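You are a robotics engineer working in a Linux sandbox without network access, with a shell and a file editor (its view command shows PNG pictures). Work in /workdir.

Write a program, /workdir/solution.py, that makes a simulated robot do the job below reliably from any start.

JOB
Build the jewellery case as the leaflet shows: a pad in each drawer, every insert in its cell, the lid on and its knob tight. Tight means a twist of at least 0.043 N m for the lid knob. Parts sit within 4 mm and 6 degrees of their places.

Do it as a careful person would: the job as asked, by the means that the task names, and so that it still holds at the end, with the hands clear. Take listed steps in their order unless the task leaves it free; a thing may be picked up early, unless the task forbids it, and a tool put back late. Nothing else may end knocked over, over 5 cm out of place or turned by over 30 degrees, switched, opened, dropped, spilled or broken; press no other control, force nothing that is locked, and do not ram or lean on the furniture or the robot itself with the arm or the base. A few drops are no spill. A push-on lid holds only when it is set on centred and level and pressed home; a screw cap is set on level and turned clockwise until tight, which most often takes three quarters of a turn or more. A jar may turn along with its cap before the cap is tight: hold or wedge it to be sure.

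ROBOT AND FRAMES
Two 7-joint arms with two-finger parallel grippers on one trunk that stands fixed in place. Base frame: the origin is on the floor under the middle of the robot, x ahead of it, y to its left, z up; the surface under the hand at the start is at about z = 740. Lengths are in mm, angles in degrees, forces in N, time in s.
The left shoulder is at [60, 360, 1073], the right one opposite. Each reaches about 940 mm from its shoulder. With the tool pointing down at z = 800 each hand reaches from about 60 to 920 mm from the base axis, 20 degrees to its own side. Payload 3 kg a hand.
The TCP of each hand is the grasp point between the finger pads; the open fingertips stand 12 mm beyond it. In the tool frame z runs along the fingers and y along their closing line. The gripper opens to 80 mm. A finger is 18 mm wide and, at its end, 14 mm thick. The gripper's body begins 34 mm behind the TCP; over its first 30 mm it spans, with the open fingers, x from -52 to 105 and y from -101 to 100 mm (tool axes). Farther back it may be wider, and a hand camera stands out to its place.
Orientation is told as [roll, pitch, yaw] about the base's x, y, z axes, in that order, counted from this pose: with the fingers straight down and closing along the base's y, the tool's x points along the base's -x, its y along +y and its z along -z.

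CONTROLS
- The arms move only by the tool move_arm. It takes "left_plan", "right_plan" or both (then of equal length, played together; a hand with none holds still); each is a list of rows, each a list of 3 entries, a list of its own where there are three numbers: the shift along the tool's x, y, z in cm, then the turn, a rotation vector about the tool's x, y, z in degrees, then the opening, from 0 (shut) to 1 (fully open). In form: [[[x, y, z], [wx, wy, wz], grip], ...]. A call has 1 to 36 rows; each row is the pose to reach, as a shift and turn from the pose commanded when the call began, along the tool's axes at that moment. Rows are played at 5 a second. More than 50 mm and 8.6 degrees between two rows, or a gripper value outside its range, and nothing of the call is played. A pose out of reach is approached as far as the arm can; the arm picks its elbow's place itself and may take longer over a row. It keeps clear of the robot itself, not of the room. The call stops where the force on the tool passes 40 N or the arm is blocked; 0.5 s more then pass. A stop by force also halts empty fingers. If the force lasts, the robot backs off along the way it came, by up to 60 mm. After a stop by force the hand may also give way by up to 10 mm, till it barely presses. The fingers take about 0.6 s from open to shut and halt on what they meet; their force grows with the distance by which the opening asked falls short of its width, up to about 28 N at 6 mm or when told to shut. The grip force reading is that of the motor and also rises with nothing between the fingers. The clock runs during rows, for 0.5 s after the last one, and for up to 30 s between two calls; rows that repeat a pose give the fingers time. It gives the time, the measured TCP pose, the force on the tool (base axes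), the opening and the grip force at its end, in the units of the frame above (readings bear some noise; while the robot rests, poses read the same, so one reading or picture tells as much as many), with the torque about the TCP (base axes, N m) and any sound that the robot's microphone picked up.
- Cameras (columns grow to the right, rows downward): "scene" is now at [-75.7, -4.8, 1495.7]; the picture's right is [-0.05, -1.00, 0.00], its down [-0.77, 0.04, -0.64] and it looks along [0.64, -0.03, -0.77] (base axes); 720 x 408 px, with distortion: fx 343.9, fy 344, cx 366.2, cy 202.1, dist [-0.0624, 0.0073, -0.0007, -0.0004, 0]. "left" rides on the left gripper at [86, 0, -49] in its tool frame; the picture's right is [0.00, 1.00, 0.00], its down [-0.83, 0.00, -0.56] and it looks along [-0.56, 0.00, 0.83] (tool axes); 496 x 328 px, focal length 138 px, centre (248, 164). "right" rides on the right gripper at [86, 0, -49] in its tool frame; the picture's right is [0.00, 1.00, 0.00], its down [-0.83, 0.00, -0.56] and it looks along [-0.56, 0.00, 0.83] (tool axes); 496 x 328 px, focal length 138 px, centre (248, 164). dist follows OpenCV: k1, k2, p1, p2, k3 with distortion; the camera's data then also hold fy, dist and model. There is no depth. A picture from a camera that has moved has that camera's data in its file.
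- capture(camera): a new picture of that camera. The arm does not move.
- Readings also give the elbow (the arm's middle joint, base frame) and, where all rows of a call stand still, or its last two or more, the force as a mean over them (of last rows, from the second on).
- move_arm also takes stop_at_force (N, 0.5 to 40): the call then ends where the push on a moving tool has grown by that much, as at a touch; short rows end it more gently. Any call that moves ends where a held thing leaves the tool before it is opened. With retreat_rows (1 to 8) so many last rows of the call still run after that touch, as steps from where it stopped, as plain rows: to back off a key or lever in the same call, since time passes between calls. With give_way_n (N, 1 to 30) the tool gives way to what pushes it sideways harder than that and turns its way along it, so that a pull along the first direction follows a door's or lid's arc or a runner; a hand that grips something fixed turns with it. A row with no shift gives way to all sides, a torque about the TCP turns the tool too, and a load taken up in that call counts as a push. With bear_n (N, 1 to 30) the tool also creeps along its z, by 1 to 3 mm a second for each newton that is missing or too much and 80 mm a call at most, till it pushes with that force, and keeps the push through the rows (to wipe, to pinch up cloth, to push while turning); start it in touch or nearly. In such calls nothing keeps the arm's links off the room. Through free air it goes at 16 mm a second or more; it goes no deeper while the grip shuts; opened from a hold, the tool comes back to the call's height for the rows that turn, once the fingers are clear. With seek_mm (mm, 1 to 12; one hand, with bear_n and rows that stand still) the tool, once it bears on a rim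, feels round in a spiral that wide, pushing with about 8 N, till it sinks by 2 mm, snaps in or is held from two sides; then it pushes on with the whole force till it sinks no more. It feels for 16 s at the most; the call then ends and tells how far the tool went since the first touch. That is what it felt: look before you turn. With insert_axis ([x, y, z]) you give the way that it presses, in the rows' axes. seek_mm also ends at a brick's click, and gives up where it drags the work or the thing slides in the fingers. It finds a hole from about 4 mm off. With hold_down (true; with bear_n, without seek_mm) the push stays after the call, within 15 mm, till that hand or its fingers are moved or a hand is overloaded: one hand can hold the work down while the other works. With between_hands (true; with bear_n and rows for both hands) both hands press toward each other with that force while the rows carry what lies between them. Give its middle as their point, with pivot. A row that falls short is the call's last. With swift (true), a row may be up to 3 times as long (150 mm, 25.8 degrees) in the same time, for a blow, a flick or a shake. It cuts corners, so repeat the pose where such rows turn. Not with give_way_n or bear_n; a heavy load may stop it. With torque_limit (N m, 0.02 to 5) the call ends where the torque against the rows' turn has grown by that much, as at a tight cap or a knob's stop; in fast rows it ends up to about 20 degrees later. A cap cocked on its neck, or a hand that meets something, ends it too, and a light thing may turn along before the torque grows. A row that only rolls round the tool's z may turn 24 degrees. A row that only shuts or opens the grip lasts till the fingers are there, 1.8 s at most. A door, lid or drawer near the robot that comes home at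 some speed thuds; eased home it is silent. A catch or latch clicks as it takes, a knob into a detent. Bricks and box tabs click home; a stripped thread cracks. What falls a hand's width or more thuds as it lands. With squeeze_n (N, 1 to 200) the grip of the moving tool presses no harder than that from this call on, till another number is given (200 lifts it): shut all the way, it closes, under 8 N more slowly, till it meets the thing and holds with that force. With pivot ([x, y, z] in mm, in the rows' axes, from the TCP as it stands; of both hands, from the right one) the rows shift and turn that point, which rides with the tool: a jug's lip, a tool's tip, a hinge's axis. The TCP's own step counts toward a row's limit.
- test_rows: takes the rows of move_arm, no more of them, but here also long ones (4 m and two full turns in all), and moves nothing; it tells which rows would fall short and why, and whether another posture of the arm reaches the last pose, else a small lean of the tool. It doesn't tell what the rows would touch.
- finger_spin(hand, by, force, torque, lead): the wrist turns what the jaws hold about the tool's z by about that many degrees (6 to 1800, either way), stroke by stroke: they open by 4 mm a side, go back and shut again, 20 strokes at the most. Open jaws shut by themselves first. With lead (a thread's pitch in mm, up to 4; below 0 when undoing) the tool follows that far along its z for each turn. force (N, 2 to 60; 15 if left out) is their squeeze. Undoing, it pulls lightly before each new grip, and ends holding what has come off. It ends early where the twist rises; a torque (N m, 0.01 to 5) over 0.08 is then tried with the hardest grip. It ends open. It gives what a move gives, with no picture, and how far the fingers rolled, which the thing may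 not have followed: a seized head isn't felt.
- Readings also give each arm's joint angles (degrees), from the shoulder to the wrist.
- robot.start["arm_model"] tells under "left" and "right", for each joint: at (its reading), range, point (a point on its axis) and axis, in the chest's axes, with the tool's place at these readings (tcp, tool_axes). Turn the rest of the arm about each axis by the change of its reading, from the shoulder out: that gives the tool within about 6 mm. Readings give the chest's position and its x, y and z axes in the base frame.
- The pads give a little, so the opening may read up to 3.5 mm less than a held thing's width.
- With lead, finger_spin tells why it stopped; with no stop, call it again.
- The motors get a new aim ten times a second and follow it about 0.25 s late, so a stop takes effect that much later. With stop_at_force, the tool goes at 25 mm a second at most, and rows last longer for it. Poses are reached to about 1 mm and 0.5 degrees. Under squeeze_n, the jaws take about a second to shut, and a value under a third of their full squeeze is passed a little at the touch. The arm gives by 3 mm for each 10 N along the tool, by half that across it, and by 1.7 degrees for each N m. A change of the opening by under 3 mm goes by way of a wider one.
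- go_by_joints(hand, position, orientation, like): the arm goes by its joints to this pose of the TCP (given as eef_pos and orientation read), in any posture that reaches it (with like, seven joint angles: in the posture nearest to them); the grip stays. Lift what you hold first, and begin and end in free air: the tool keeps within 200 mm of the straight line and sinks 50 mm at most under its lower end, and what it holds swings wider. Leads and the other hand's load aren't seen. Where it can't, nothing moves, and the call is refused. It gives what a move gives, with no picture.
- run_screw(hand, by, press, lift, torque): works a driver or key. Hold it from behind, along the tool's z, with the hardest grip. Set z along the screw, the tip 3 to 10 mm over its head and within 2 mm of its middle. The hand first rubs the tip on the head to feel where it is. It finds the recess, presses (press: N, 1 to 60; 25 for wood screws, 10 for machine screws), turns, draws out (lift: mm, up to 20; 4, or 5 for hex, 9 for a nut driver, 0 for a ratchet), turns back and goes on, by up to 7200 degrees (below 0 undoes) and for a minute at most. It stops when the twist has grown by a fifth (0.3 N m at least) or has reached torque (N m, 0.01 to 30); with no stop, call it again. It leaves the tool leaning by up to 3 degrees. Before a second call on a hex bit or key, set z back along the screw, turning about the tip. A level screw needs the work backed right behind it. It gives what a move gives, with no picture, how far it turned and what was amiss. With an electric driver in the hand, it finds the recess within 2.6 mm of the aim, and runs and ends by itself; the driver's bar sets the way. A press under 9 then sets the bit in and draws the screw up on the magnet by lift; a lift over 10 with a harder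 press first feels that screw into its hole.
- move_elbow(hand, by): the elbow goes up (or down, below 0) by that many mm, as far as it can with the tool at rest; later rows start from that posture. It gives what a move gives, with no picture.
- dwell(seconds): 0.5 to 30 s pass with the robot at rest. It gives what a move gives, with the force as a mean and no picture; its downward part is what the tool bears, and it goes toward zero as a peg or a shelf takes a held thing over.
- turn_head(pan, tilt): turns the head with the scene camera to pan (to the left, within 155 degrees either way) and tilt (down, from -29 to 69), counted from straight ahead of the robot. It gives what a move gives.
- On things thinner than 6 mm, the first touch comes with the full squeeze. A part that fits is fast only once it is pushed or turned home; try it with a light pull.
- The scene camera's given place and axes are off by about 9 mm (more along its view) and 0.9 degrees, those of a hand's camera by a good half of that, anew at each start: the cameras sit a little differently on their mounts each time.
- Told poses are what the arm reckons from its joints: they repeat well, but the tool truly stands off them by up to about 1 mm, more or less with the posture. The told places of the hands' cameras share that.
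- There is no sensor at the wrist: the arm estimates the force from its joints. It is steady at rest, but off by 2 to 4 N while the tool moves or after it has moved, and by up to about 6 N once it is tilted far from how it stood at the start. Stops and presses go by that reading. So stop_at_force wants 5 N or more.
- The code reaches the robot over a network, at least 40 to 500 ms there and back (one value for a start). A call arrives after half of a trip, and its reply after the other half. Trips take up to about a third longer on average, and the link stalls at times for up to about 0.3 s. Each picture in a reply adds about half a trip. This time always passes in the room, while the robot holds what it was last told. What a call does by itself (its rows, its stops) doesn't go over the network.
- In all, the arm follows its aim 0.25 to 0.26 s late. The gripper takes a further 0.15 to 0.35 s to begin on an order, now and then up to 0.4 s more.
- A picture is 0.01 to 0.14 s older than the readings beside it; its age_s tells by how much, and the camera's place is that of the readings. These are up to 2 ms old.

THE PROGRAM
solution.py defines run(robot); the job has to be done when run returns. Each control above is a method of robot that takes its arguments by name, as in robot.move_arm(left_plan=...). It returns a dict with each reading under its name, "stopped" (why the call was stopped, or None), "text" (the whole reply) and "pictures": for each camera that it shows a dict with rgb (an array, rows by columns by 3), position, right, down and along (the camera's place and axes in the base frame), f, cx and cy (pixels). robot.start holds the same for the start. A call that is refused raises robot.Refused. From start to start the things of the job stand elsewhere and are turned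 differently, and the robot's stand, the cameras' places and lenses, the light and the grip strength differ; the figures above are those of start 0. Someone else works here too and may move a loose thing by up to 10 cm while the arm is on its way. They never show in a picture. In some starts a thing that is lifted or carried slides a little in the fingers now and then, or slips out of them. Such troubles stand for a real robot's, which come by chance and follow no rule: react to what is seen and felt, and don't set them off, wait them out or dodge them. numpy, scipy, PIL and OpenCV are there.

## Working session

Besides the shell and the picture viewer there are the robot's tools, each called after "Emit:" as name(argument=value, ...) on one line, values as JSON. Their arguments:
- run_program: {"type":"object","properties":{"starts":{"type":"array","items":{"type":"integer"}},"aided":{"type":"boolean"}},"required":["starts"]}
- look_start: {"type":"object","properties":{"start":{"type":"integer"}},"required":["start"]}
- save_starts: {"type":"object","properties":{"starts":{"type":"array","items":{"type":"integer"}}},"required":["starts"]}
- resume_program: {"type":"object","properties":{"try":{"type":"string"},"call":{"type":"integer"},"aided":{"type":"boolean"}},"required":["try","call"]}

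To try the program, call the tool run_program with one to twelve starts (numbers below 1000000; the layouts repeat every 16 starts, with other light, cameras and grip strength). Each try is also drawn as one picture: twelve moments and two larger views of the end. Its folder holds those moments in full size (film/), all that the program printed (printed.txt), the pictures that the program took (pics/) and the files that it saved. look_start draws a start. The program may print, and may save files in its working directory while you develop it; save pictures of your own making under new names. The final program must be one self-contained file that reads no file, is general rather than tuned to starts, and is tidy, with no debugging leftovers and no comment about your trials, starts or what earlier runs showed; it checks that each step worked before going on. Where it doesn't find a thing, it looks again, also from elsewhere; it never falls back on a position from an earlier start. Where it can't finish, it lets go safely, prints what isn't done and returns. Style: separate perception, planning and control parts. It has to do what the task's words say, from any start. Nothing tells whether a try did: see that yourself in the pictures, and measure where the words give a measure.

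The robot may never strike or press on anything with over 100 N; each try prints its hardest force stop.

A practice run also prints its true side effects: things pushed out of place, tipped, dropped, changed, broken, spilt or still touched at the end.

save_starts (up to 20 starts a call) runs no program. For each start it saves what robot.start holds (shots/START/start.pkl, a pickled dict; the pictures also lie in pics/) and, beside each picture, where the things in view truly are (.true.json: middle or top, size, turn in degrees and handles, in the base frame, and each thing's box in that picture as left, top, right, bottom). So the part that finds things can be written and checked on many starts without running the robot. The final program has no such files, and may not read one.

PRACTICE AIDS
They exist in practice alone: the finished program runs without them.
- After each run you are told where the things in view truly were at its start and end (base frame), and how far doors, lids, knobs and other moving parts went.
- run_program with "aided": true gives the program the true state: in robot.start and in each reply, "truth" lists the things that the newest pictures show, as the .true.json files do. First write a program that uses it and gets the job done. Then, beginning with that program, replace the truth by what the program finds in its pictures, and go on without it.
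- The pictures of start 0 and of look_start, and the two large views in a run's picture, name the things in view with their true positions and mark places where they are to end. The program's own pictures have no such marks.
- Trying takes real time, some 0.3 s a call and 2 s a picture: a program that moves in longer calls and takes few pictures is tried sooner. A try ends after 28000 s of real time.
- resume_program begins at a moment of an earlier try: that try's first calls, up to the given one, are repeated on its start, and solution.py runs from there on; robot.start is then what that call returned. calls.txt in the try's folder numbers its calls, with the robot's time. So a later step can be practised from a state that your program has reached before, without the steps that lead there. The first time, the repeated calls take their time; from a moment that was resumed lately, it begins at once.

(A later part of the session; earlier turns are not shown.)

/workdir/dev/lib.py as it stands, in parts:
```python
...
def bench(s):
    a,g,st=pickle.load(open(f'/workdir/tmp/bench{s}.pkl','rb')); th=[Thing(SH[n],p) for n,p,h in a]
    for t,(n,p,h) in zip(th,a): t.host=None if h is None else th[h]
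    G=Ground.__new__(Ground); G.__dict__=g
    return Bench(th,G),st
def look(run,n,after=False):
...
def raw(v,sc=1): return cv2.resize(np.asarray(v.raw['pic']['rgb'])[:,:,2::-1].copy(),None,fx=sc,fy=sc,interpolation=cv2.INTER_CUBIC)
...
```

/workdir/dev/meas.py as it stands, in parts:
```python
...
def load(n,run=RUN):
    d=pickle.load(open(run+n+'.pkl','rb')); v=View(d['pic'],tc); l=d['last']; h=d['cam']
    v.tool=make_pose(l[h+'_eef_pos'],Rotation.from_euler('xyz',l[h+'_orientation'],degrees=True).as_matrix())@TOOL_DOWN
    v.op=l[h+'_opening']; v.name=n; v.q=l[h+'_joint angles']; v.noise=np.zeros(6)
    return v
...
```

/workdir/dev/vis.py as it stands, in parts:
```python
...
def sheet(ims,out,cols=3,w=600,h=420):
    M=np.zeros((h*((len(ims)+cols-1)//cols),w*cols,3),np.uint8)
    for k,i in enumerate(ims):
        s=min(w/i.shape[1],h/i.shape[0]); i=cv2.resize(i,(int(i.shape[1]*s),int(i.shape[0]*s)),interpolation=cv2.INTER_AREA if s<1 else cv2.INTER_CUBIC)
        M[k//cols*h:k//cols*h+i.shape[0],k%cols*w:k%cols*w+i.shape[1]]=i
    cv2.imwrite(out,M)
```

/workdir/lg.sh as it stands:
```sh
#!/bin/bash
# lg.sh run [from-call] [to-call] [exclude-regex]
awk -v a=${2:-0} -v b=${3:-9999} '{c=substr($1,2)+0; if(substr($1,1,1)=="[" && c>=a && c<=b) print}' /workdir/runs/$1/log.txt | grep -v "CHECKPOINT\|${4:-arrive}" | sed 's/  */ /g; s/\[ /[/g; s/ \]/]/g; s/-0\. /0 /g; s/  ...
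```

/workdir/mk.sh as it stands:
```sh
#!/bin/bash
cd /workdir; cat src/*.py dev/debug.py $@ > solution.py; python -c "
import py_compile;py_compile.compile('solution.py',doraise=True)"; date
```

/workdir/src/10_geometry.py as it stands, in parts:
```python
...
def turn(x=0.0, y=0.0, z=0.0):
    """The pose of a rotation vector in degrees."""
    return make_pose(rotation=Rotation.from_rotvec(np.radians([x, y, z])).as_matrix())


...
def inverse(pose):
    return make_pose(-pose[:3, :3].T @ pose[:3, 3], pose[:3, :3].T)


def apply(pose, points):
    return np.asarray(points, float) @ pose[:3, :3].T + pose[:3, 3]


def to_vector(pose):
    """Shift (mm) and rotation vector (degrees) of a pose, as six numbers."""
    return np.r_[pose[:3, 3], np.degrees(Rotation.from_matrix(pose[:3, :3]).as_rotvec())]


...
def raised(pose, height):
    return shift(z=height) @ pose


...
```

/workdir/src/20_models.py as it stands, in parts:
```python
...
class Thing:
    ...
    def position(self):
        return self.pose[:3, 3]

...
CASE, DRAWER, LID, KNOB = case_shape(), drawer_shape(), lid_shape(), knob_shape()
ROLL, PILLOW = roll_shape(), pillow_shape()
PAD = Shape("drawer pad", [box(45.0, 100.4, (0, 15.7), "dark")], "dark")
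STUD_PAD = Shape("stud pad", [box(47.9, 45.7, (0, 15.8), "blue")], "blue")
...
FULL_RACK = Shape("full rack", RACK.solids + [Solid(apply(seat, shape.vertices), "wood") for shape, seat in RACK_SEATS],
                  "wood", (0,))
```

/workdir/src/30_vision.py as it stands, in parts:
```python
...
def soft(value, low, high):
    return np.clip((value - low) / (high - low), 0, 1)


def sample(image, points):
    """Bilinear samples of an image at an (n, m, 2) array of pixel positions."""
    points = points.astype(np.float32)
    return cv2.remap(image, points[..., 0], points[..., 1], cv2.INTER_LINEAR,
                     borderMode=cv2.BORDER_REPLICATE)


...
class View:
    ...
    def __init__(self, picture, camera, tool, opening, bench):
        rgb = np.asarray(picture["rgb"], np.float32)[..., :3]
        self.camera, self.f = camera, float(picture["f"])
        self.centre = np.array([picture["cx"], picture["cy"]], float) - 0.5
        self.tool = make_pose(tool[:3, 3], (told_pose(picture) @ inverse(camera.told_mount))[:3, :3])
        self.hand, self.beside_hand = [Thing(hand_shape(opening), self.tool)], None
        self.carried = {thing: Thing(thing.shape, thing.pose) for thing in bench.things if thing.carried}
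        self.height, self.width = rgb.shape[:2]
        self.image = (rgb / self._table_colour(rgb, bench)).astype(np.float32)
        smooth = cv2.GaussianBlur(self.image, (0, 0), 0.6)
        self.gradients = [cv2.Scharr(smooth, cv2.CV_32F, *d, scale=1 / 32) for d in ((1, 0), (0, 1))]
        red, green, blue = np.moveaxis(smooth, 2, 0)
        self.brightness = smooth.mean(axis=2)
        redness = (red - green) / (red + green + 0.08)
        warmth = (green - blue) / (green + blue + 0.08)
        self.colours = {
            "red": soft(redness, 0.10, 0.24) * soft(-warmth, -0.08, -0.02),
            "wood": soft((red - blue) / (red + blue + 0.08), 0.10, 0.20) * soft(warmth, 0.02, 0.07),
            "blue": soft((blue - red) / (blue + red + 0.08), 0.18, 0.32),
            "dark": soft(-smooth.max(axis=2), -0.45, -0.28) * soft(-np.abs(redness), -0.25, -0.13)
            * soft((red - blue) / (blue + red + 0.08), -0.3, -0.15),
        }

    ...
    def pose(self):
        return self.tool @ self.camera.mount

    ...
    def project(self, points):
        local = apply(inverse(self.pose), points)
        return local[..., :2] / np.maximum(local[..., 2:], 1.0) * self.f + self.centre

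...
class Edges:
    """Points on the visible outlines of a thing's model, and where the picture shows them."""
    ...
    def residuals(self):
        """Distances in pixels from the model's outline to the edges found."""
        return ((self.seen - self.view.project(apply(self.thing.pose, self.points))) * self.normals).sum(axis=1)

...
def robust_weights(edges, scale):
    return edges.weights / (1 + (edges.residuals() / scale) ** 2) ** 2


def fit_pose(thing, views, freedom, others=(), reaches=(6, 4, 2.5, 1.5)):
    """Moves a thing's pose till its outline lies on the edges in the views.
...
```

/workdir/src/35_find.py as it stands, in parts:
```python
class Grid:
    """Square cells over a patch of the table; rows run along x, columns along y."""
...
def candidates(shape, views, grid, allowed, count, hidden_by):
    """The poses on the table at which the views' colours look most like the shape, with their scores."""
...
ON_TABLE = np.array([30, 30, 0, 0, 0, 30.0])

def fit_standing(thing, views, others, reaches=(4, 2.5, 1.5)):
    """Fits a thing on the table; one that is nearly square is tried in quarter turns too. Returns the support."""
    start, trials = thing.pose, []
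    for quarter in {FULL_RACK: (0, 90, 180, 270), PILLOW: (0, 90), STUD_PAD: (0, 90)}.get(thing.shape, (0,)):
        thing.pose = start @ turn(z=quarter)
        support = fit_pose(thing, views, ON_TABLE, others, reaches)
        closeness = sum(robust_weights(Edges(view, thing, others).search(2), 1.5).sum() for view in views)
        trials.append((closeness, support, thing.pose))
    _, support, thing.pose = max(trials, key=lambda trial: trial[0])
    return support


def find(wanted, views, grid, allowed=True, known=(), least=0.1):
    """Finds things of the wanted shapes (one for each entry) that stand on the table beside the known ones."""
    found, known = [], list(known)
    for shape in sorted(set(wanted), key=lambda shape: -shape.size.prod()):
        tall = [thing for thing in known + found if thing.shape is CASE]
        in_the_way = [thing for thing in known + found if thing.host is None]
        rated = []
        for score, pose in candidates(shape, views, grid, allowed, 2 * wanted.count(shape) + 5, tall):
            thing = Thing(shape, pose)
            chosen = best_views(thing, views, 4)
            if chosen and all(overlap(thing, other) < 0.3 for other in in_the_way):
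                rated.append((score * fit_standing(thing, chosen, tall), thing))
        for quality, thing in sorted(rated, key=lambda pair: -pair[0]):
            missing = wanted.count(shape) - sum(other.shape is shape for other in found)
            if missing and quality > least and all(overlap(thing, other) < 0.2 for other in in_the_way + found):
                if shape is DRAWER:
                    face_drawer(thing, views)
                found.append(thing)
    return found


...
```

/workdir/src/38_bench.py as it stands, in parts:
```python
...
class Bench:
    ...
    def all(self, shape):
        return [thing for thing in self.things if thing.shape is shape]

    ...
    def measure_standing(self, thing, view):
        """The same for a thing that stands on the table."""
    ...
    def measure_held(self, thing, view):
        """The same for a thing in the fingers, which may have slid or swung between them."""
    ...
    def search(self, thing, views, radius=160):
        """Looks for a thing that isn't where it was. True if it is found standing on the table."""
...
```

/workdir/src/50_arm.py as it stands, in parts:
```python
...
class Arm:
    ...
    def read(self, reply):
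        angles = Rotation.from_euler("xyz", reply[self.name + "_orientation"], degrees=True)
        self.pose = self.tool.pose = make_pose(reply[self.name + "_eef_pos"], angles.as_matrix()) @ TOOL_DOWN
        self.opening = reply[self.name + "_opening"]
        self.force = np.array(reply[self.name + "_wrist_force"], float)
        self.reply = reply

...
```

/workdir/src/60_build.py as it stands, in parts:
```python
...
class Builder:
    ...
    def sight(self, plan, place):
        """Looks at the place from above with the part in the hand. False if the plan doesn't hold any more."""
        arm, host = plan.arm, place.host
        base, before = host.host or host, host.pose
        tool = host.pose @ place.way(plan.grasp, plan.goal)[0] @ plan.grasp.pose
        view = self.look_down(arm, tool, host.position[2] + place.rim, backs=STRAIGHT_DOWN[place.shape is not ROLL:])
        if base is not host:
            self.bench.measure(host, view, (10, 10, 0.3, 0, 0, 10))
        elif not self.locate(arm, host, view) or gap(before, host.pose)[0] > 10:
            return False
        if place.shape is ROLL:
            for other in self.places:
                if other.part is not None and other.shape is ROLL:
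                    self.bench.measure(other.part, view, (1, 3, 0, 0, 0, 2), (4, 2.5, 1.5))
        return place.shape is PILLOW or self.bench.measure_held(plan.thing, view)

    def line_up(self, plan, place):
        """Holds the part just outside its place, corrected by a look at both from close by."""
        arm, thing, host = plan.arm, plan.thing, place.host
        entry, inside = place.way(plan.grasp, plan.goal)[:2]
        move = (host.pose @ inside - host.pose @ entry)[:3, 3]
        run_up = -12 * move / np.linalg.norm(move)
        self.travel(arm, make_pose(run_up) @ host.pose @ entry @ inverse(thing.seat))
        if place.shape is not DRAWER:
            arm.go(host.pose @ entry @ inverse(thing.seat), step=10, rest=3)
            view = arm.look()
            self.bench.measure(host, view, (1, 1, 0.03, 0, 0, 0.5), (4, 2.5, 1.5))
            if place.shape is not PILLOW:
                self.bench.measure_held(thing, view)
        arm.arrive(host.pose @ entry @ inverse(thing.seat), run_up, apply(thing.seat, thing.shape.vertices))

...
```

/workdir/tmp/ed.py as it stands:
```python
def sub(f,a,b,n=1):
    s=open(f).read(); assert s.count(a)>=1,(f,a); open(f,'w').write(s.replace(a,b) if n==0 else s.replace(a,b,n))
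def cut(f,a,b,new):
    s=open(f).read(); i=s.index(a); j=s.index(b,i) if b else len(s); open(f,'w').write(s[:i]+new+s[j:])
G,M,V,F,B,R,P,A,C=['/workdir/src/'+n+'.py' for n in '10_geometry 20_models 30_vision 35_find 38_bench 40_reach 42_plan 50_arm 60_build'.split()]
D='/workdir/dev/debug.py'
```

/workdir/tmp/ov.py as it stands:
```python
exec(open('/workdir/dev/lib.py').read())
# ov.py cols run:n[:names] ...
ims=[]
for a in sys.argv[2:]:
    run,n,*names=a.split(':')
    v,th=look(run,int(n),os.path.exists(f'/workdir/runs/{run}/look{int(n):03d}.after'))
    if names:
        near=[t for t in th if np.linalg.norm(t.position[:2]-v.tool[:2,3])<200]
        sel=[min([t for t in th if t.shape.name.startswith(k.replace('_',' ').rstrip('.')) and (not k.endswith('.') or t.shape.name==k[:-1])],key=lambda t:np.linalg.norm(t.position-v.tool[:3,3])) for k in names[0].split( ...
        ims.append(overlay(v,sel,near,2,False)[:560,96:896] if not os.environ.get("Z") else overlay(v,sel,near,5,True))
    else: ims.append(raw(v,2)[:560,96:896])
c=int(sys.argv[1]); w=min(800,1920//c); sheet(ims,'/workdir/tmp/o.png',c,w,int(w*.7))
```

```bash
cd /workdir && ./lg.sh 012_start2 | tail -22; echo; ./lg.sh 012_start6 0 9999 "arrive\|feel" | grep -n "" | sed -n '1,400p' | grep -v "measure drawer pad\|standing drawer pad" | cut -d: -f2- | head -120
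```

```text
22 site 14 8.25 ([580. 40.],135.00)
22 aside drawer (2.64,left,[745. 275.])
25 standing drawer 0.65 [0.07 -0.34 0 0 0 -0.02] v10
27 feel [-0.24 -0.05 -27.3] [-0.5 -0.2 -27.1] [1.9 -0.4 -0.9] False
28 grip drawer 49.50 50.40 5.90
30 feel [0 0 -10.3] [-0.6 -0.1 -10.3] [-0.6 -1.2 0.3] False
32 aside drawer pad (1.34,left,[490. 395.])
35 standing drawer pad 1.00 [-0.7 -0.88 0 0 0 -0.09] v11
35 search drawer pad ([874.38 165.48 740.])
37 feel [0.32 -0.27 -18.38] [0.4 0 -19.3] [-0.6 -1.2 -0.9] False
38 grip drawer pad 44.40 45.00 41.50
40 feel [0 0 -10.3] [0. 0.6 -10.3] [1. -0.7 -1.7] False
44 standing case 0.32 [-0.49 0.3 0 0 0 0.08] v12
44 search case ()
46 search case ()
49 search case ()
51 search case ()
51 EXC Traceback (most recent call last):
51 cpu 25.89

22 site 14 5.71 ([445.5 -11.63],105.92)
22 aside drawer pad (2.92,left,[700. 275.])
29 grip drawer pad 44.20 45.00 45.20
33 fill a pad in a drawer (0.00,left,[617.19 228.38 740.])
38 grip drawer pad 44.20 45 45.10
40 TRUE drawer pad tool-axes [-0.24 0.57 0.25] yaw 0.10 tilt 0
40 standing drawer 0.71 [-0.26 0.45 0 0 0 -0.92] v12
43 TRUE drawer pad tool-axes [1.34 0.66 -1.05] yaw -0.04 tilt 0
43 measure drawer 0.64 [0.56 0.54 0 0 0 0.09] v13
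46 short -0.09
50 excess drawer pad 0.50
52 fill a pad in a drawer (0.00,left,[700. 275. 740.])
57 grip drawer pad 43.90 45 44.90
59 TRUE drawer pad tool-axes [-0.33 0.87 0.05] yaw 0.30 tilt 0
59 standing drawer 0.80 [0.92 0.11 0 0 0 0.17] v15
62 TRUE drawer pad tool-axes [0.21 1.05 -0.45] yaw 0.04 tilt 0
62 measure drawer 0.61 [0.06 0.62 0 0 0 0.07] v16
66 short -0.10
70 excess drawer pad 0.00
72 fill a pad in a drawer None
72 aside drawer pad None
77 drag [673.5 100.1 767.7] [2.1 -0.9 5.1] None
78 aside drawer pad (0.82,left,[685. 110.])
80 search drawer pad ([692.64 94. 740.])
80 aside drawer pad (2.84,left,[685. 110.])
85 grip drawer pad 44.20 45.00 45.30
89 fill a pad in a drawer (0.00,left,[685. 110. 740.])
94 grip drawer pad 43.90 45 45.30
96 TRUE drawer pad tool-axes [-0.7 -0.03 -0.45] yaw -0.10 tilt 0
96 standing drawer 0.72 [0.14 -1.54 0 0 0 0.35] v21
99 TRUE drawer pad tool-axes [-0.11 1.04 -0.45] yaw -0.53 tilt 0
99 measure drawer 0.94 [0.2 1.2 0 0 0 0.05] v22
102 short -0.29
106 excess drawer pad 0.00
108 fill a drawer in its bay (0.40,left,[363.42 300.38 740.])
110 standing drawer 0.76 [0.06 -0.34 0 0 0 0.18] v23
113 grip drawer 48.90 50.40 10.80
115 TRUE small drawer tool-axes [0.54 0.23 -0.82] yaw -0.09 tilt 0
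115 standing case 0.84 [0.08 1.02 0 0 0 0.17] v24
115 measure drawer 0.70 [0.06 1.18 0 0 0 0.12] v24
115 measure drawer 0.79 [0.03 1.78 -0.49 -0.13 0.5 0.1] v24
121 drawer in [0.73 -43.57 4.] [2.4 0.8 -0.2] None
125 standing case 0.80 [0.58 -0.73 0 0 0 -0.41] v25
125 out 0.46 40.84
125 measure drawer 0.75 [0.03 -0.35 0 0 0 0.] v25
131 standing case 0.77 [-0.22 0.79 0 0 0 0.52] v26
131 out 0.24 -0.97
131 measure drawer 0.50 [0. 1.88 0 0 0 0.] v26
132 fill a drawer in its bay (0.40,left,[492.22 276.28 740.])
134 standing drawer 0.55 [0.06 -0.59 0 0 0 -0.18] v27
137 grip drawer 48.90 50.40 9.80
139 TRUE small drawer tool-axes [-0.49 0.09 -0.46] yaw -0.29 tilt 0
139 standing case 0.76 [0.28 0.63 0 0 0 0.07] v28
139 measure drawer 0.74 [0.16 1.71 0 0 0 0.65] v28
139 measure drawer 0.83 [0.04 2.84 -0.76 -0.1 0.06 0.5] v28
146 drawer in [-54.7 -43.99 4.25] [2.1 2.3 0.6] None
150 standing case 0.74 [0.58 -0.49 0 0 0 0.58] v29
150 out -0.71 40.94
150 measure drawer 0.65 [-0.11 -1.02 0 0 0 -0.01] v29
156 standing case 0.78 [-0.05 0.14 0 0 0 -0.37] v30
156 out -0.05 -1.86
156 measure drawer 0.40 [-0.02 0.3 0 0 0 -0.] v30
157 fill a drawer in its bay (1.40,left,[435.39 159.26 740.])
160 standing drawer 0.61 [0.48 -0.36 0 0 0 -0.01] v31
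163 grip drawer 49.10 50.40 8.00
166 TRUE small drawer tool-axes [0.39 0.22 -0.9] yaw 0.33 tilt 0
166 standing case 0.77 [-1.37 0.01 0 0 0 0.79] v32
166 measure drawer 0.79 [0.02 1.69 0 0 0 0.38] v32
166 measure drawer 0.84 [-0.07 1.79 -0.46 -0.38 0.13 0.57] v32
172 drawer in [55.1 -43.87 4.79] [2.5 1.4 -0.3] None
176 standing case 0.72 [1.34 0.13 0 0 0 -1.24] v33
176 out -0.30 40.82
176 measure drawer 0.73 [0 -0.9 0 0 0 0.] v33
182 standing case 0.66 [-0.47 -0.1 0 0 0 0.3] v34
182 out 0.47 -1.99
182 measure drawer 0.00 [0. 0.94 0 0 0 0.] v34
183 fill the long divider (0.00,left,[476.79 460.16 745.])
186 measure rack 0.90 [0.14 0.09 0 0 0 -0.23] v35
186 measure long divider 1.00 [0. 0.1 0 -0.01 0 0.32] v35
189 grip long divider 1.30 2.40 44.60
191 TRUE long divider tool-axes [0.62 0.49 0.] yaw 0.50 tilt 0
191 standing case 0.91 [-0.76 0.57 0 0 0 0.03] v36
191 measure long divider 1.00 [-1.32 -0.18 0 0 0 0.43] v36
194 TRUE long divider tool-axes [-0.9 0.2 0.] yaw -0.43 tilt 0
194 measure case 0.97 [0.72 -0.03 0.02 0 0 0.07] v37
194 measure long divider 0.97 [-0.46 -0.11 0 0 0 -0.07] v37
200 STOPPED stopped in row 8 (left hand): it sank and bears again, or is held from two sides; the commanded pose is now the measured one
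200 press 8 {'seek_mm': 2.5} [444.2 -12.6 806.7] [1. 0.6 2.6] (left joints allow a turn about the tool's z of: [220.0, -190.0],the left tool went sinc
200 short -0.19
204 snapshot v38
204 fill a short divider (0.00,left,[479.26 428.34 745.])
206 measure rack 0.96 [-0.72 -0.12 0 0 0 0.35] v39
206 measure short divider 0.00 [-0.03 0.17 0 -0.02 0 -0.] v39
209 grip short divider 1.30 2.40 45.00
212 TRUE short divider tool-axes [0.21 0.38 -0.27] yaw 0.30 tilt 0
212 standing case 0.75 [-0.04 -0.47 0 0 0 -0.24] v40
212 measure short divider 0.90 [0.36 -0.07 0 0 0 0.67] v40
215 TRUE short divider tool-axes [0.5 0.37 -0.17] yaw -0.37 tilt 0
215 measure case 0.76 [-0.03 -0.04 0 0 0 -0.05] v41
215 measure short divider 0.00 [-0.08 0.01 0 0 0 -0.12] v41
215 measure short divider 0.00 [-0.29 0.01 0.22 -0.02 0.23 -0.12] v41
219 short 0.31
223 snapshot v42
223 fill a short divider (0.00,left,[480.96 396.27 745.])
226 measure rack 0.98 [0.23 0.13 0 0 0 -0.23] v43
226 measure short divider 0.00 [0.15 0.03 0 0 0 0.13] v43
229 grip short divider 1.30 2.40 44.80
232 TRUE short divider tool-axes [-0.21 0.08 -0.1] yaw 0.40 tilt 0
232 standing case 0.78 [-0.06 -0.09 0 0 0 -0.05] v44
232 measure short divider 0.80 [0.39 -0.06 0 0 0 0.58] v44
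232 measure short divider 0.70 [1.88 -0.04 -0.01 0.15 1.32 0.42] v44
235 TRUE short divider tool-axes [1. 0.63 -0.6] yaw -0.18 tilt 0
235 measure case 0.81 [-0.18 -0.06 0.01 0 0 -0.11] v45
235 measure short divider 0.00 [-0.04 0.01 0 0 0 -0.06] v45
235 measure short divider 0.00 [-0.24 0.01 0 -0.01 -0.09 -0.05] v45
240 short 0.24
244 snapshot v46
244 fill a ring roll (0.00,right,[341.72 -294.42 740.])
247 standing ring roll 1.00 [-0.03 -0.24 0 0 0 0.09] v47
250 grip ring roll 47.30 48.10 44.80
```

```bash
cd /workdir && ./lg.sh 012_start6 250 275; python tmp/ov.py 2 012_start2:12:case 012_start6:48:case,ring 012_start6:49:case,ring 012_start6:46
```

```text
250 grip ring roll 47.30 48.10 44.80
252 TRUE ring roll tool-axes [0.59 0.18 -0.85] yaw 0.10 tilt 0
252 standing case 0.86 [-0.54 0.25 0 0 0 0.05] v48
252 measure ring roll 0.24 [-0.01 1.42 0 0 0 -0.11] v48
252 measure ring roll 0.17 [0. 0.59 0.73 -0.21 0.03 -0.03] v48
254 feel [0 0 -10.3] [0.2 0.4 -9.8] [0.9 1.3 -2.8] False
256 fill a ring roll (0.00,left,[595. -55. 740.])
259 standing ring roll 1.00 [0.68 0.26 0 0 0 0.17] v49
261 feel [-0.57 0.06 -13.7] [-1. 0.5 -13.4] [0.4 0.2 0.7] False
262 grip ring roll 47.30 48.10 44.60
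264 TRUE ring roll tool-axes [0.56 0.57 -0.55] yaw -0.30 tilt 1
264 standing case 0.91 [1.01 -0.3 0 0 0 0.02] v50
264 measure ring roll 0.41 [0. 1.4 0 0 0 -0.08] v50
264 measure ring roll 0.39 [0.01 1.91 -0.43 -0.02 0.08 -0.07] v50
266 feel [0 0 -10.3] [0.1 -0.4 -10.] [0.2 1.7 0.2] False
268 fill a ring roll (0.00,left,[595. -55. 740.])
270 standing ring roll 1.00 [0.23 -0.04 0 0 0 0.29] v51
272 feel [0.12 0.12 -13.9] [0.4 0.4 -14.2] [2.3 1. 1.1] False
273 grip ring roll 47.30 48.10 45.10
275 TRUE ring roll tool-axes [0.89 0.28 -1.15] yaw -0.10 tilt 0
275 standing case 0.91 [-0.09 0.04 0 0 0 -0.04] v52
275 measure ring roll 0.32 [0. 1.42 0 0 0 -0.17] v52
275 measure ring roll 0.32 [0. 0.58 0.68 -0.19 0.16 -0.14] v52
```

View /workdir/tmp/o.png

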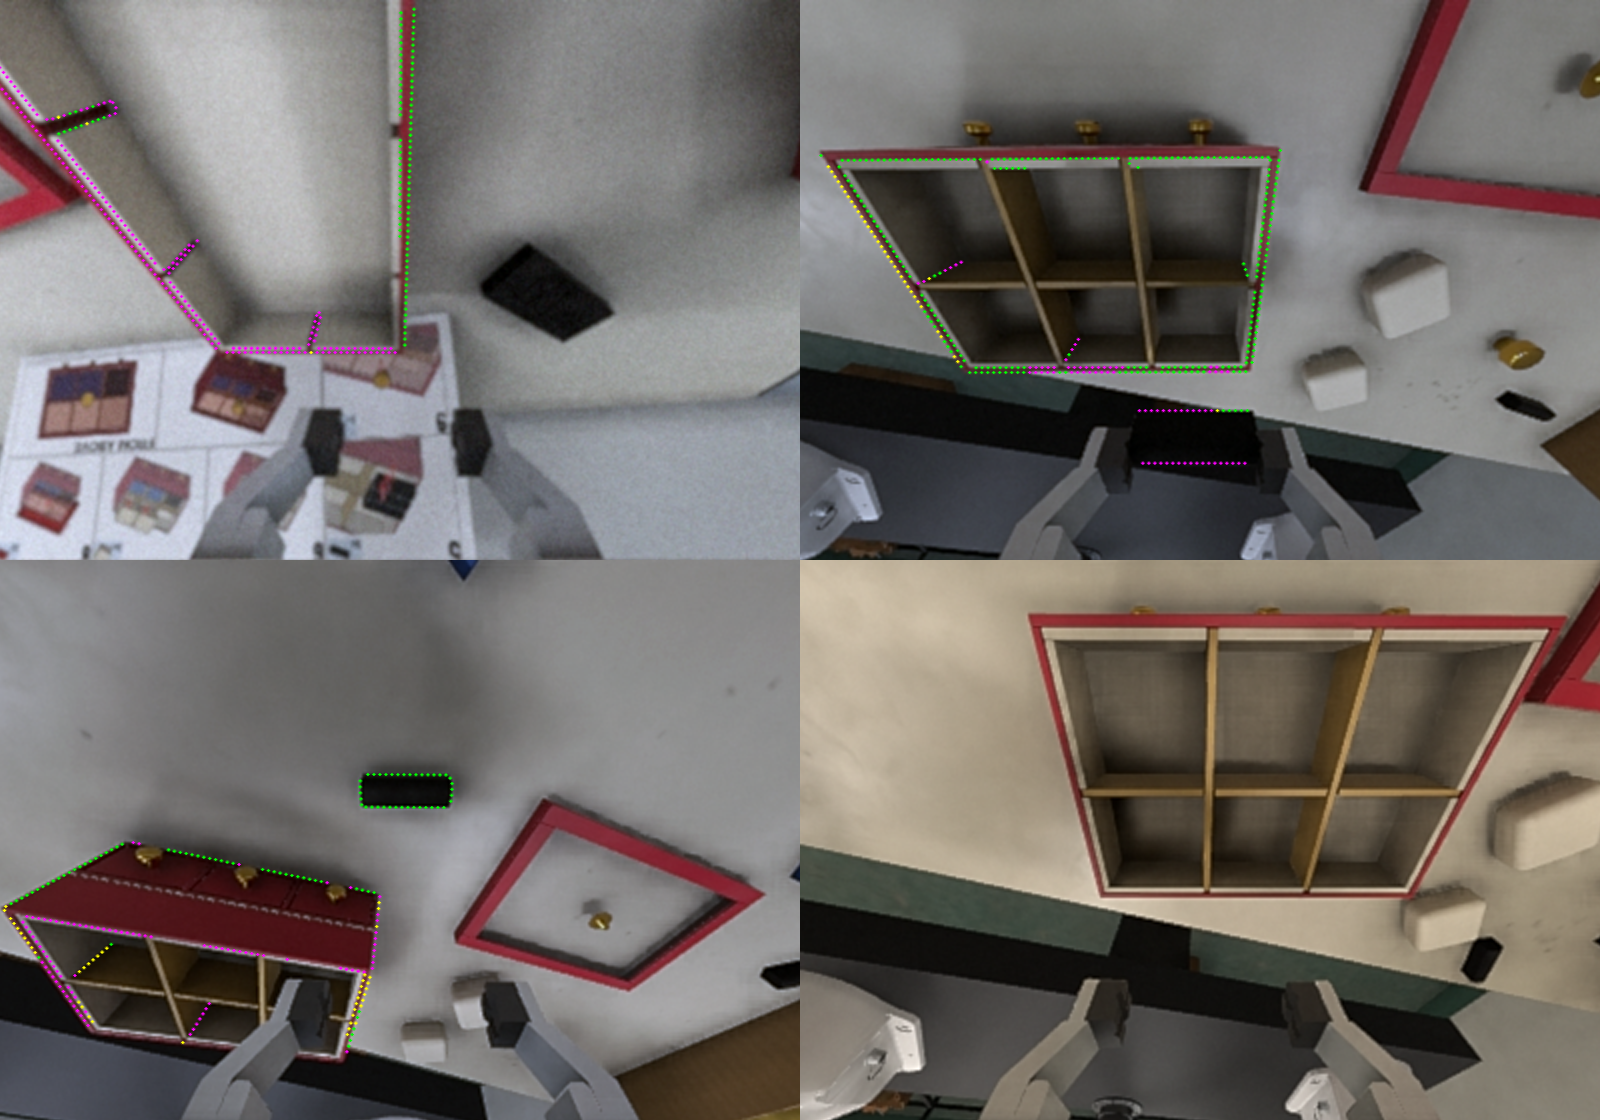

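```bash
cd /workdir && cat > tmp/t21.py <<'EOF'
exec(open('/workdir/dev/lib.py').read())
v,th=look('012_start2',12); case=[t for t in th if t.shape is CASE][0]
e=Edges(v,case,[]).search(2.5); p=v.project(apply(case.pose,e.points)); r=e.residuals()
for k in np.argsort(np.hypot(p[:,0]-110,p[:,1]-110))[:4].tolist()+np.argsort(np.hypot(p[:,0]-250,p[:,1]-100))[:2].tolist():
    print(p[k],e.inner[k],e.outer[k],e.normals[k],'r %.2f w %.2f'%(r[k],e.weights[k]))
    line=p[k]+np.arange(-5,5.1,1)[:,None]*e.normals[k]
    print(sample(v.image,line[None])[0].T); print(sample(v.colours['red'],line[None]))
a=raw(v,6)[300:1100,400:1700]; b=cv2.resize(cv2.cvtColor((v.colours['red']*255).astype(np.uint8),cv2.COLOR_GRAY2BGR),None,fx=6,fy=6)[300:1100,400:1700]
sheet([a,b],'tmp/o.png',2,800,500)
EOF
python tmp/t21.py
```

```text
[110.04 111.69] cream red [-0.78  0.62] r 2.58 w 1.00
[[0.87 0.88 0.9  0.98 1.11 1.33 1.41 1.3  1.06 0.92 0.98]
 [0.83 0.83 0.85 0.94 1.1  1.33 1.39 1.2  0.8  0.5  0.55]
 [0.75 0.77 0.79 0.89 1.08 1.33 1.41 1.22 0.81 0.5  0.57]]
[[0.   0.   0.   0.   0.   0.   0.   0.   0.32 0.98 0.93]]
[108.17 109.34] cream red [-0.78  0.62] r 2.59 w 1.00
[[0.85 0.88 0.89 0.94 1.13 1.34 1.39 1.26 1.04 0.9  0.98]
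 [0.82 0.84 0.85 0.92 1.12 1.34 1.39 1.17 0.81 0.51 0.58]
 [0.72 0.76 0.79 0.87 1.09 1.36 1.42 1.2  0.8  0.49 0.58]]
[[0.   0.   0.   0.   0.   0.   0.   0.   0.2  0.91 0.87]]
[111.9  114.05] cream red [-0.78  0.62] r 2.51 w 1.00
[[0.88 0.88 0.88 0.94 1.12 1.32 1.37 1.22 0.99 0.89 1.02]
 [0.83 0.83 0.84 0.92 1.1  1.31 1.35 1.12 0.74 0.5  0.62]
 [0.76 0.76 0.77 0.85 1.06 1.3  1.35 1.13 0.74 0.49 0.61]]
[[0.   0.   0.   0.   0.   0.   0.   0.   0.31 0.88 0.85]]
[106.31 106.99] cream red [-0.78  0.62] r 2.66 w 1.00
[[0.89 0.9  0.9  0.93 1.09 1.28 1.36 1.26 1.04 0.92 0.98]
 [0.84 0.86 0.88 0.92 1.09 1.29 1.34 1.17 0.81 0.52 0.52]
 [0.78 0.79 0.81 0.86 1.05 1.28 1.37 1.2  0.82 0.53 0.53]]
[[0.   0.   0.   0.   0.   0.   0.   0.01 0.2  0.88 0.98]]
[248.   98.8] cream red [1.   0.01] r -0.18 w 1.00
[[1.05 1.22 1.25 1.24 1.19 1.04 0.89 0.89 0.86 0.76 0.71]
 [1.03 1.22 1.25 1.22 1.08 0.76 0.41 0.35 0.43 0.49 0.58]
 [1.03 1.23 1.25 1.24 1.08 0.75 0.44 0.4  0.47 0.52 0.59]]
[[0.   0.   0.   0.   0.   0.38 1.   1.   1.   0.72 0.02]]
[252.32  99.12] red table [1.   0.03] r -0.44 w 0.94
[[1.14 0.99 0.89 0.88 0.83 0.74 0.69 0.67 0.64 0.63 0.64]
 [0.98 0.65 0.39 0.37 0.45 0.52 0.59 0.62 0.63 0.63 0.64]
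 [0.98 0.65 0.42 0.42 0.48 0.53 0.59 0.61 0.61 0.62 0.63]]
[[0.12 0.58 1.   1.   0.91 0.5  0.02 0.   0.   0.   0.  ]]
```

View /workdir/tmp/o.png

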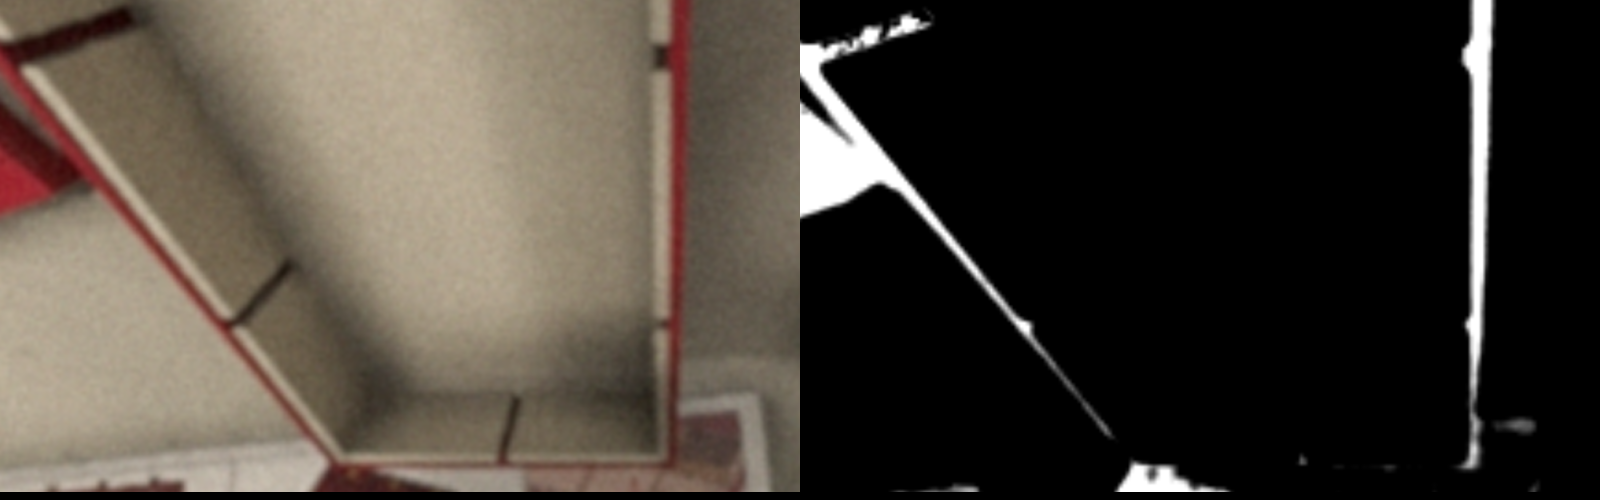

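```bash
cd /workdir && cat > tmp/t22.py <<'EOF'
exec(open('/workdir/dev/lib.py').read())
for run in sys.argv[1:]:
    res={}
    for f in sorted(glob.glob(f'runs/{run}/look*.after'))[:45]:
        n=int(f[-9:-6]); v,th=look(run,n,True)
        for t in th:
            if t.shape in (CASE,PAD,STUD_PAD,LID) and abs(t.position[2]-740)<.5 and np.linalg.norm(t.position[:2]-v.pose[:2,3])<90:
                p0=t.pose.copy(); s=fit_pose(t,[v],np.array([30,30,30,0,0,30.]),[o for o in th if o is not t and np.linalg.norm(o.position-t.position)<200],(6,4,2.5,1.5))
                if s>.6: res.setdefault((v.raw['arm'],t.shape.name),[]).append(round(t.position[2]-740,1))
                t.pose=p0
        cam={**globals().get('cam',{}),v.raw['arm']:(round(v.f,1),to_vector(inverse(v.camera.told_mount)@v.camera.mount).round(1))}
    print(run,cam); cam={}
    for k in sorted(res): print('  ',k,np.array(res[k]))
EOF
python tmp/t22.py 012_start2 012_start6 011_start9 008_start5 008_start2; python - <<'EOF'
import pickle
d=pickle.load(open('/workdir/runs/012_start2/look012.pkl','rb')); print({k:v for k,v in d['pic'].items() if k!='rgb'})
EOF
```

```text
012_start2 {'left': (138.2, array([ 0.6,  4.2, -4.5,  0.2,  0.3, -0.1]))}
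   ('left', 'case') [1.8]
   ('left', 'drawer pad') [-0.9]
012_start6 {'left': (138.2, array([-3.1, -4.7, -8.2, -0.7,  0.2, -0.4])), 'right': (138.2, array([  2.9,  -7.5, -17.9,   0.1,  -0.3,   0. ]))}
   ('left', 'case') [0.3 0.3 0.2 0.4 0.6 0.6 0.3 0.2 0.5]
   ('left', 'drawer pad') [-0.4 -0.2 -0.6 -0.5 -0.2 -0.2]
   ('right', 'case') [-0.3]
011_start9 {'left': (138.2, array([ 1.4, -3.4,  4.7,  0.1, -0.1, -0. ])), 'right': (138.2, array([-0.3, -2.5,  0.2, -0.2,  0.2,  0.7]))}
   ('left', 'drawer pad') [ 0.1 -0.2 -0.6]
   ('left', 'stud pad') [0.3]
   ('right', 'case') [-0.3]
008_start5 {'right': (138.2, array([ 4.9, -3.4, -2.2, -0.1, -0.1,  0.1])), 'left': (138.2, array([-1.6, -2.6, -0. , -0.3,  0.3, -0.2]))}
   ('right', 'drawer pad') [-1.]
008_start2 {'left': (138.2, array([ 0.5,  4.3, -4.6,  0.2,  0.3, -0.1]))}
{'position': array([710.9,  72.2, 899.7]), 'right': array([ 0.1503,  0.9886, -0.0019]), 'down': array([ 0.6478, -0.097 ,  0.7556]), 'along': array([ 0.7468, -0.1149, -0.6551]), 'f': 138.2, 'cx': 248.0, 'cy': 164.0, 'age_s': 0.026}
```

```bash
cd /workdir && python - <<'EOF'
exec(open('/workdir/tmp/ed.py').read())
cut(F,'def fit_standing','def find(','''def fit_standing(thing, views, others, reaches=(4, 2.5, 1.5)):
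    """Fits a thing on the table; one that is nearly square is tried in quarter turns too. Returns the support.

    A wide thing that is seen from close by may seem a little nearer or farther than it is."""
    start, trials = thing.pose, []
    freedom = ON_TABLE + (0, 0, 0.3 * (thing.shape in (CASE, LID) and len(views) == 1), 0, 0, 0)
    for quarter in {FULL_RACK: (0, 90, 180, 270), PILLOW: (0, 90), STUD_PAD: (0, 90)}.get(thing.shape, (0,)):
        thing.pose = start @ turn(z=quarter)
        support = fit_pose(thing, views, freedom, others, reaches)
        closeness = sum(robust_weights(Edges(view, thing, others).search(2), 1.5).sum() for view in views)
        trials.append((closeness, support, thing.pose))
    _, support, pose = max(trials, key=lambda trial: trial[0])
    thing.pose = raised(pose, start[2, 3] - pose[2, 3])
    return support


''')
sub(C,'''        return place.shape is PILLOW or self.bench.measure_held(plan.thing, view)''','''        if place.shape is not PILLOW:
            self.bench.measure_held(plan.thing, view)
        return True''')
EOF
cat > tmp/t23.py <<'EOF'
exec(open('/workdir/dev/lib.py').read())
def note(*a): print(*[x for x in a if not isinstance(x,(View,Thing))])
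vs=[look('012_start2',n)[0] for n in (12,13,14,15)]
for v in vs:
    b=v.bench; case=b.all(CASE)[0]; print(v.tool[:3,3],case.position); b.measure_standing(case,v)
    grid=Grid(case.position[:2]-250,case.position[:2]+250)
    print([(round(s,2),p[:2,3]) for s,p in candidates(CASE,[v],grid,True,3,[])])
sheet([raw(v) for v in vs],'tmp/o.png',2,496,328)
EOF
python tmp/t23.py
```

```text
[806.2  58.8 873.6] [750.92  15.08 740.  ]
standing 0.7087087087087087 [-0.53  0.45 -0.    0.   -0.    0.06]
[(np.float32(0.18), array([768.88,  12.06])), (np.float32(0.17), array([ 798.88, -117.94])), (np.float32(0.17), array([783.88, -25.44]))]
[693.2  23.9 905.6] [750.92  15.08 740.  ]
standing 0.4791666666666667 [-0.3  -0.16 -0.   -0.    0.   -0.03]
[(np.float32(0.38), array([ 705.92, -172.42])), (np.float32(0.36), array([ 670.92, -174.92])), (np.float32(0.32), array([ 640.92, -152.42]))]
[716.8  33.5 929.7] [750.92  15.08 740.  ]
standing 0.3373493975903614 [-0.72 -0.16 -0.   -0.    0.   -0.06]
[(np.float32(0.33), array([ 738.42, -182.42])), (np.float32(0.32), array([ 708.42, -187.42])), (np.float32(0.31), array([ 763.42, -152.42]))]
[726.5 -15.8 929.3] [750.92  15.08 740.  ]
standing 0.4624505928853755 [-0.39  0.05 -0.    0.   -0.   -0.12]
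[(np.float32(0.44), array([540.92, 240.08])), (np.float32(0.32), array([508.42, 240.08])), (np.float32(0.28), array([ 675.92, -152.42]))]
```

View /workdir/tmp/o.png

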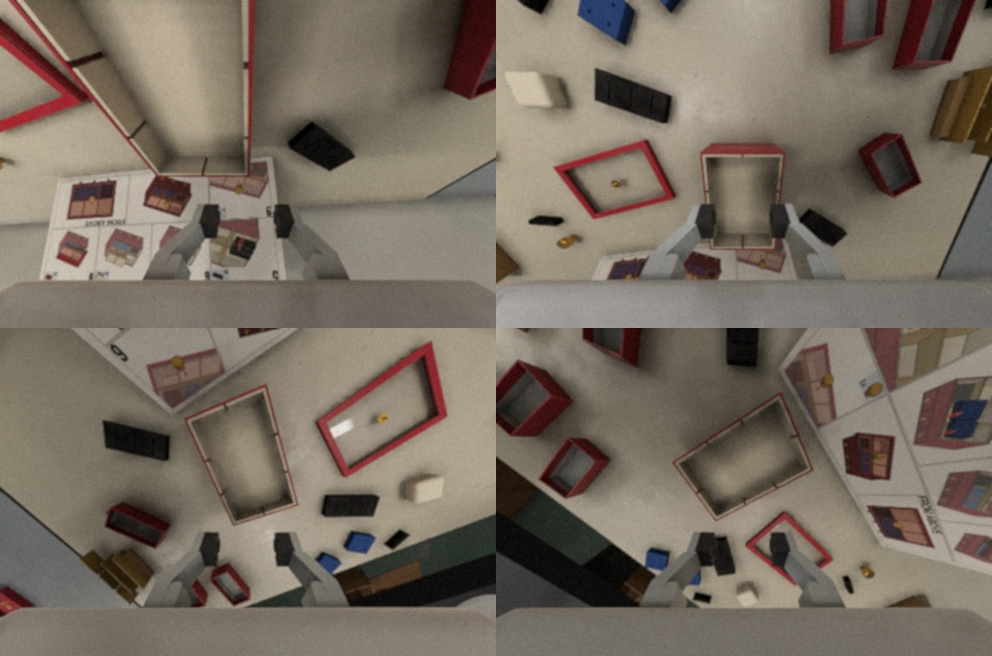

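```bash
cd /workdir && python - <<'EOF'
exec(open('/workdir/tmp/ed.py').read())
sub(V,'''        self.colours = {
            "red": soft(redness, 0.10, 0.24) * soft(-warmth, -0.08, -0.02),''','''        red_line = cv2.morphologyEx(redness - warmth.clip(0), cv2.MORPH_TOPHAT, np.ones((5, 5), np.uint8))
        self.colours = {
            "red": np.maximum(soft(redness, 0.10, 0.24) * soft(-warmth, -0.08, -0.02),
                              soft(red_line, 0.025, 0.065) * soft(redness - warmth.clip(0), 0.01, 0.04) * soft(self.brightness, 0.35, 0.5)),''')
sub(F,"2 * wanted.count(shape) + 5, tall):","2 * wanted.count(shape) + 5, tall + known):")
EOF
cat >> tmp/t23.py <<'EOF'
for v in vs:
    b=v.bench; case=b.all(CASE)[0]; b.search(case,[v])
sheet([cv2.cvtColor((v.colours['red']*255).astype(np.uint8),cv2.COLOR_GRAY2BGR) for v in vs+[look('012_start6',n)[0] for n in (46,49)]],'tmp/o.png',3,496,328)
EOF
python tmp/t23.py
```

```text
[806.2  58.8 873.6] [750.92  15.08 740.  ]
standing 0.8228228228228228 [-0.59  0.48 -0.    0.   -0.   -0.01]
[(np.float32(0.24), array([771.43,   9.52])), (np.float32(0.21), array([751.43,  12.02])), (np.float32(0.18), array([783.93, -27.98]))]
[693.2  23.9 905.6] [750.92  15.08 740.  ]
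standing 0.6549295774647887 [-0.45  1.33 -0.   -0.    0.    0.07]
[(np.float32(0.38), array([ 703.66, -171.3 ])), (np.float32(0.37), array([ 671.16, -173.8 ])), (np.float32(0.32), array([ 641.16, -153.8 ]))]
[716.8  33.5 929.7] [750.92  15.08 740.  ]
standing 0.7056451612903226 [-0.63  0.11 -0.   -0.    0.   -0.08]
[(np.float32(0.33), array([ 739.02, -182.62])), (np.float32(0.31), array([ 734.02, -142.62])), (np.float32(0.31), array([ 709.02, -185.12]))]
[726.5 -15.8 929.3] [750.92  15.08 740.  ]
standing 0.8968253968253969 [-0.05  0.3  -0.    0.   -0.   -0.09]
[(np.float32(0.45), array([540.93, 239.78])), (np.float32(0.32), array([508.43, 239.78])), (np.float32(0.28), array([ 675.93, -152.72]))]
search [array([770.9 ,  11.54, 740.  ])]
search [array([751.17,  13.68, 740.  ])]
search [array([751.52,  14.9 , 740.  ])]
search [array([750.97,  14.8 , 740.  ])]
```

View /workdir/tmp/o.png

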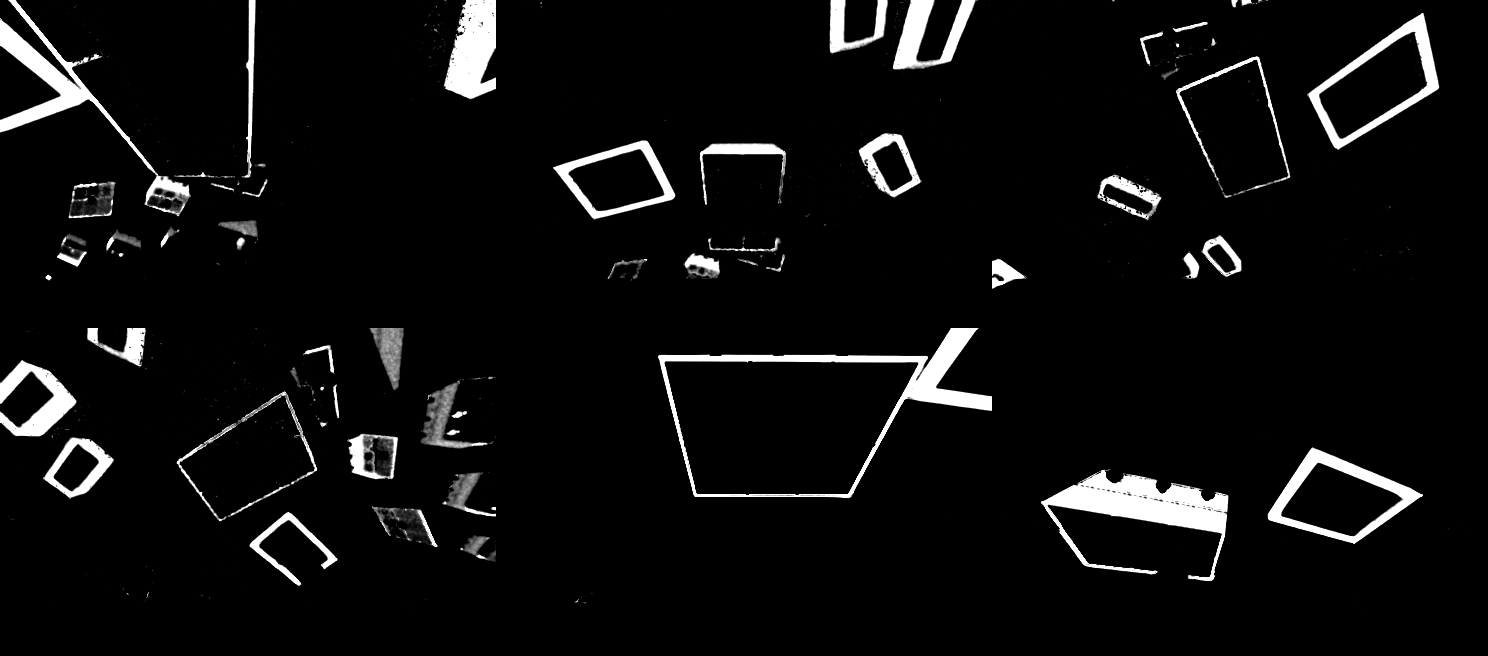

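```bash
cd /workdir && echo 'RESUME = "012_start6/state244"' > tmp/r.py && ./mk.sh tmp/r.py
```

```text
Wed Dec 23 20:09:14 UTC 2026
```

Emit:
resume_program(try="012_start6", call=244, aided=true)

```text
start 6: the program ran to its end; ended at 985 s after 229 calls; force stops 0; side effects: none; picture: runs/013_start6/film.png
truly, at the start (base frame, mm): jewellery case middle [446.0, -12.0, 774.0], turned 106.0 degrees; small drawer middle [431.0, 162.0, 755.0], turned -113.0 degrees; drawer pad middle [711.0, 87.0, 748.0], turned -172.0 degrees; small drawer middle [488.0, 281.0, 755.0], turned -129.0 degrees; drawer pad middle [606.0, -8.0, 748.0], turned -26.0 degrees; small drawer middle [364.0, 307.0, 755.0], turned -179.0 degrees; drawer pad middle [617.0, 228.0, 748.0], turned 35.0 degrees; long divider middle [477.0, 461.0, 759.0], turned 4.0 degrees; short divider middle [479.0, 429.0, 759.0], turned 4.0 degrees; short divider middle [482.0, 397.0, 759.0], turned 4.0 degrees; ring roll middle [393.0, -412.0, 748.0], turned 84.0 degrees; ring roll middle [639.0, -435.0, 748.0], turned -37.0 degrees; ring roll middle [342.0, -295.0, 748.0], turned -150.0 degrees; watch pillow middle [464.0, -214.0, 753.0], turned -133.0 degrees; stud pad middle [704.0, -14.0, 748.0], turned 80.0 degrees; watch pillow middle [377.0, -211.0, 753.0], turned 128.0 degrees
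truly, at the end (base frame, mm): jewellery case middle [444.0, -10.0, 774.0], turned 105.0 degrees; long divider middle [444.0, -10.0, 793.0], turned -75.0 degrees; short divider middle [451.0, -35.0, 793.0], turned -165.0 degrees; short divider middle [436.0, 16.0, 793.0], turned -165.0 degrees; ring roll middle [466.0, -58.0, 787.0], turned 106.0 degrees; ring roll middle [482.0, -54.0, 787.0], turned -74.0 degrees; ring roll middle [497.0, -49.0, 787.0], turned -74.0 degrees; watch pillow middle [420.0, -17.0, 792.0], turned -74.0 degrees; stud pad middle [453.0, 48.0, 787.0], turned 106.0 degrees; watch pillow middle [406.0, 34.0, 792.0], turned -75.0 degrees; stud pad middle [468.0, -3.0, 787.0], turned 106.0 degrees; window lid middle [443.0, -9.0, 809.0], turned -74.0 degrees; lid knob middle [443.0, -9.0, 824.0], turned -26.0 degrees; yellow t-shirt middle [460.0, -638.0, 773.0], its own corners (two of the hem, then the upper outer ends) [[440.0, -687.0, 746.0], [445.0, -621.0, 745.0], [439.0, -553.0, 745.0], [497.0, -704.0, 745.0]], the middle of its top edge [474.0, -583.0, 765.0], 20% lying open; divider holder middle [479.0, 428.0, 747.0], turned -86.0 degrees; carton tray middle [564.0, -640.0, 775.0], turned -90.0 degrees
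```

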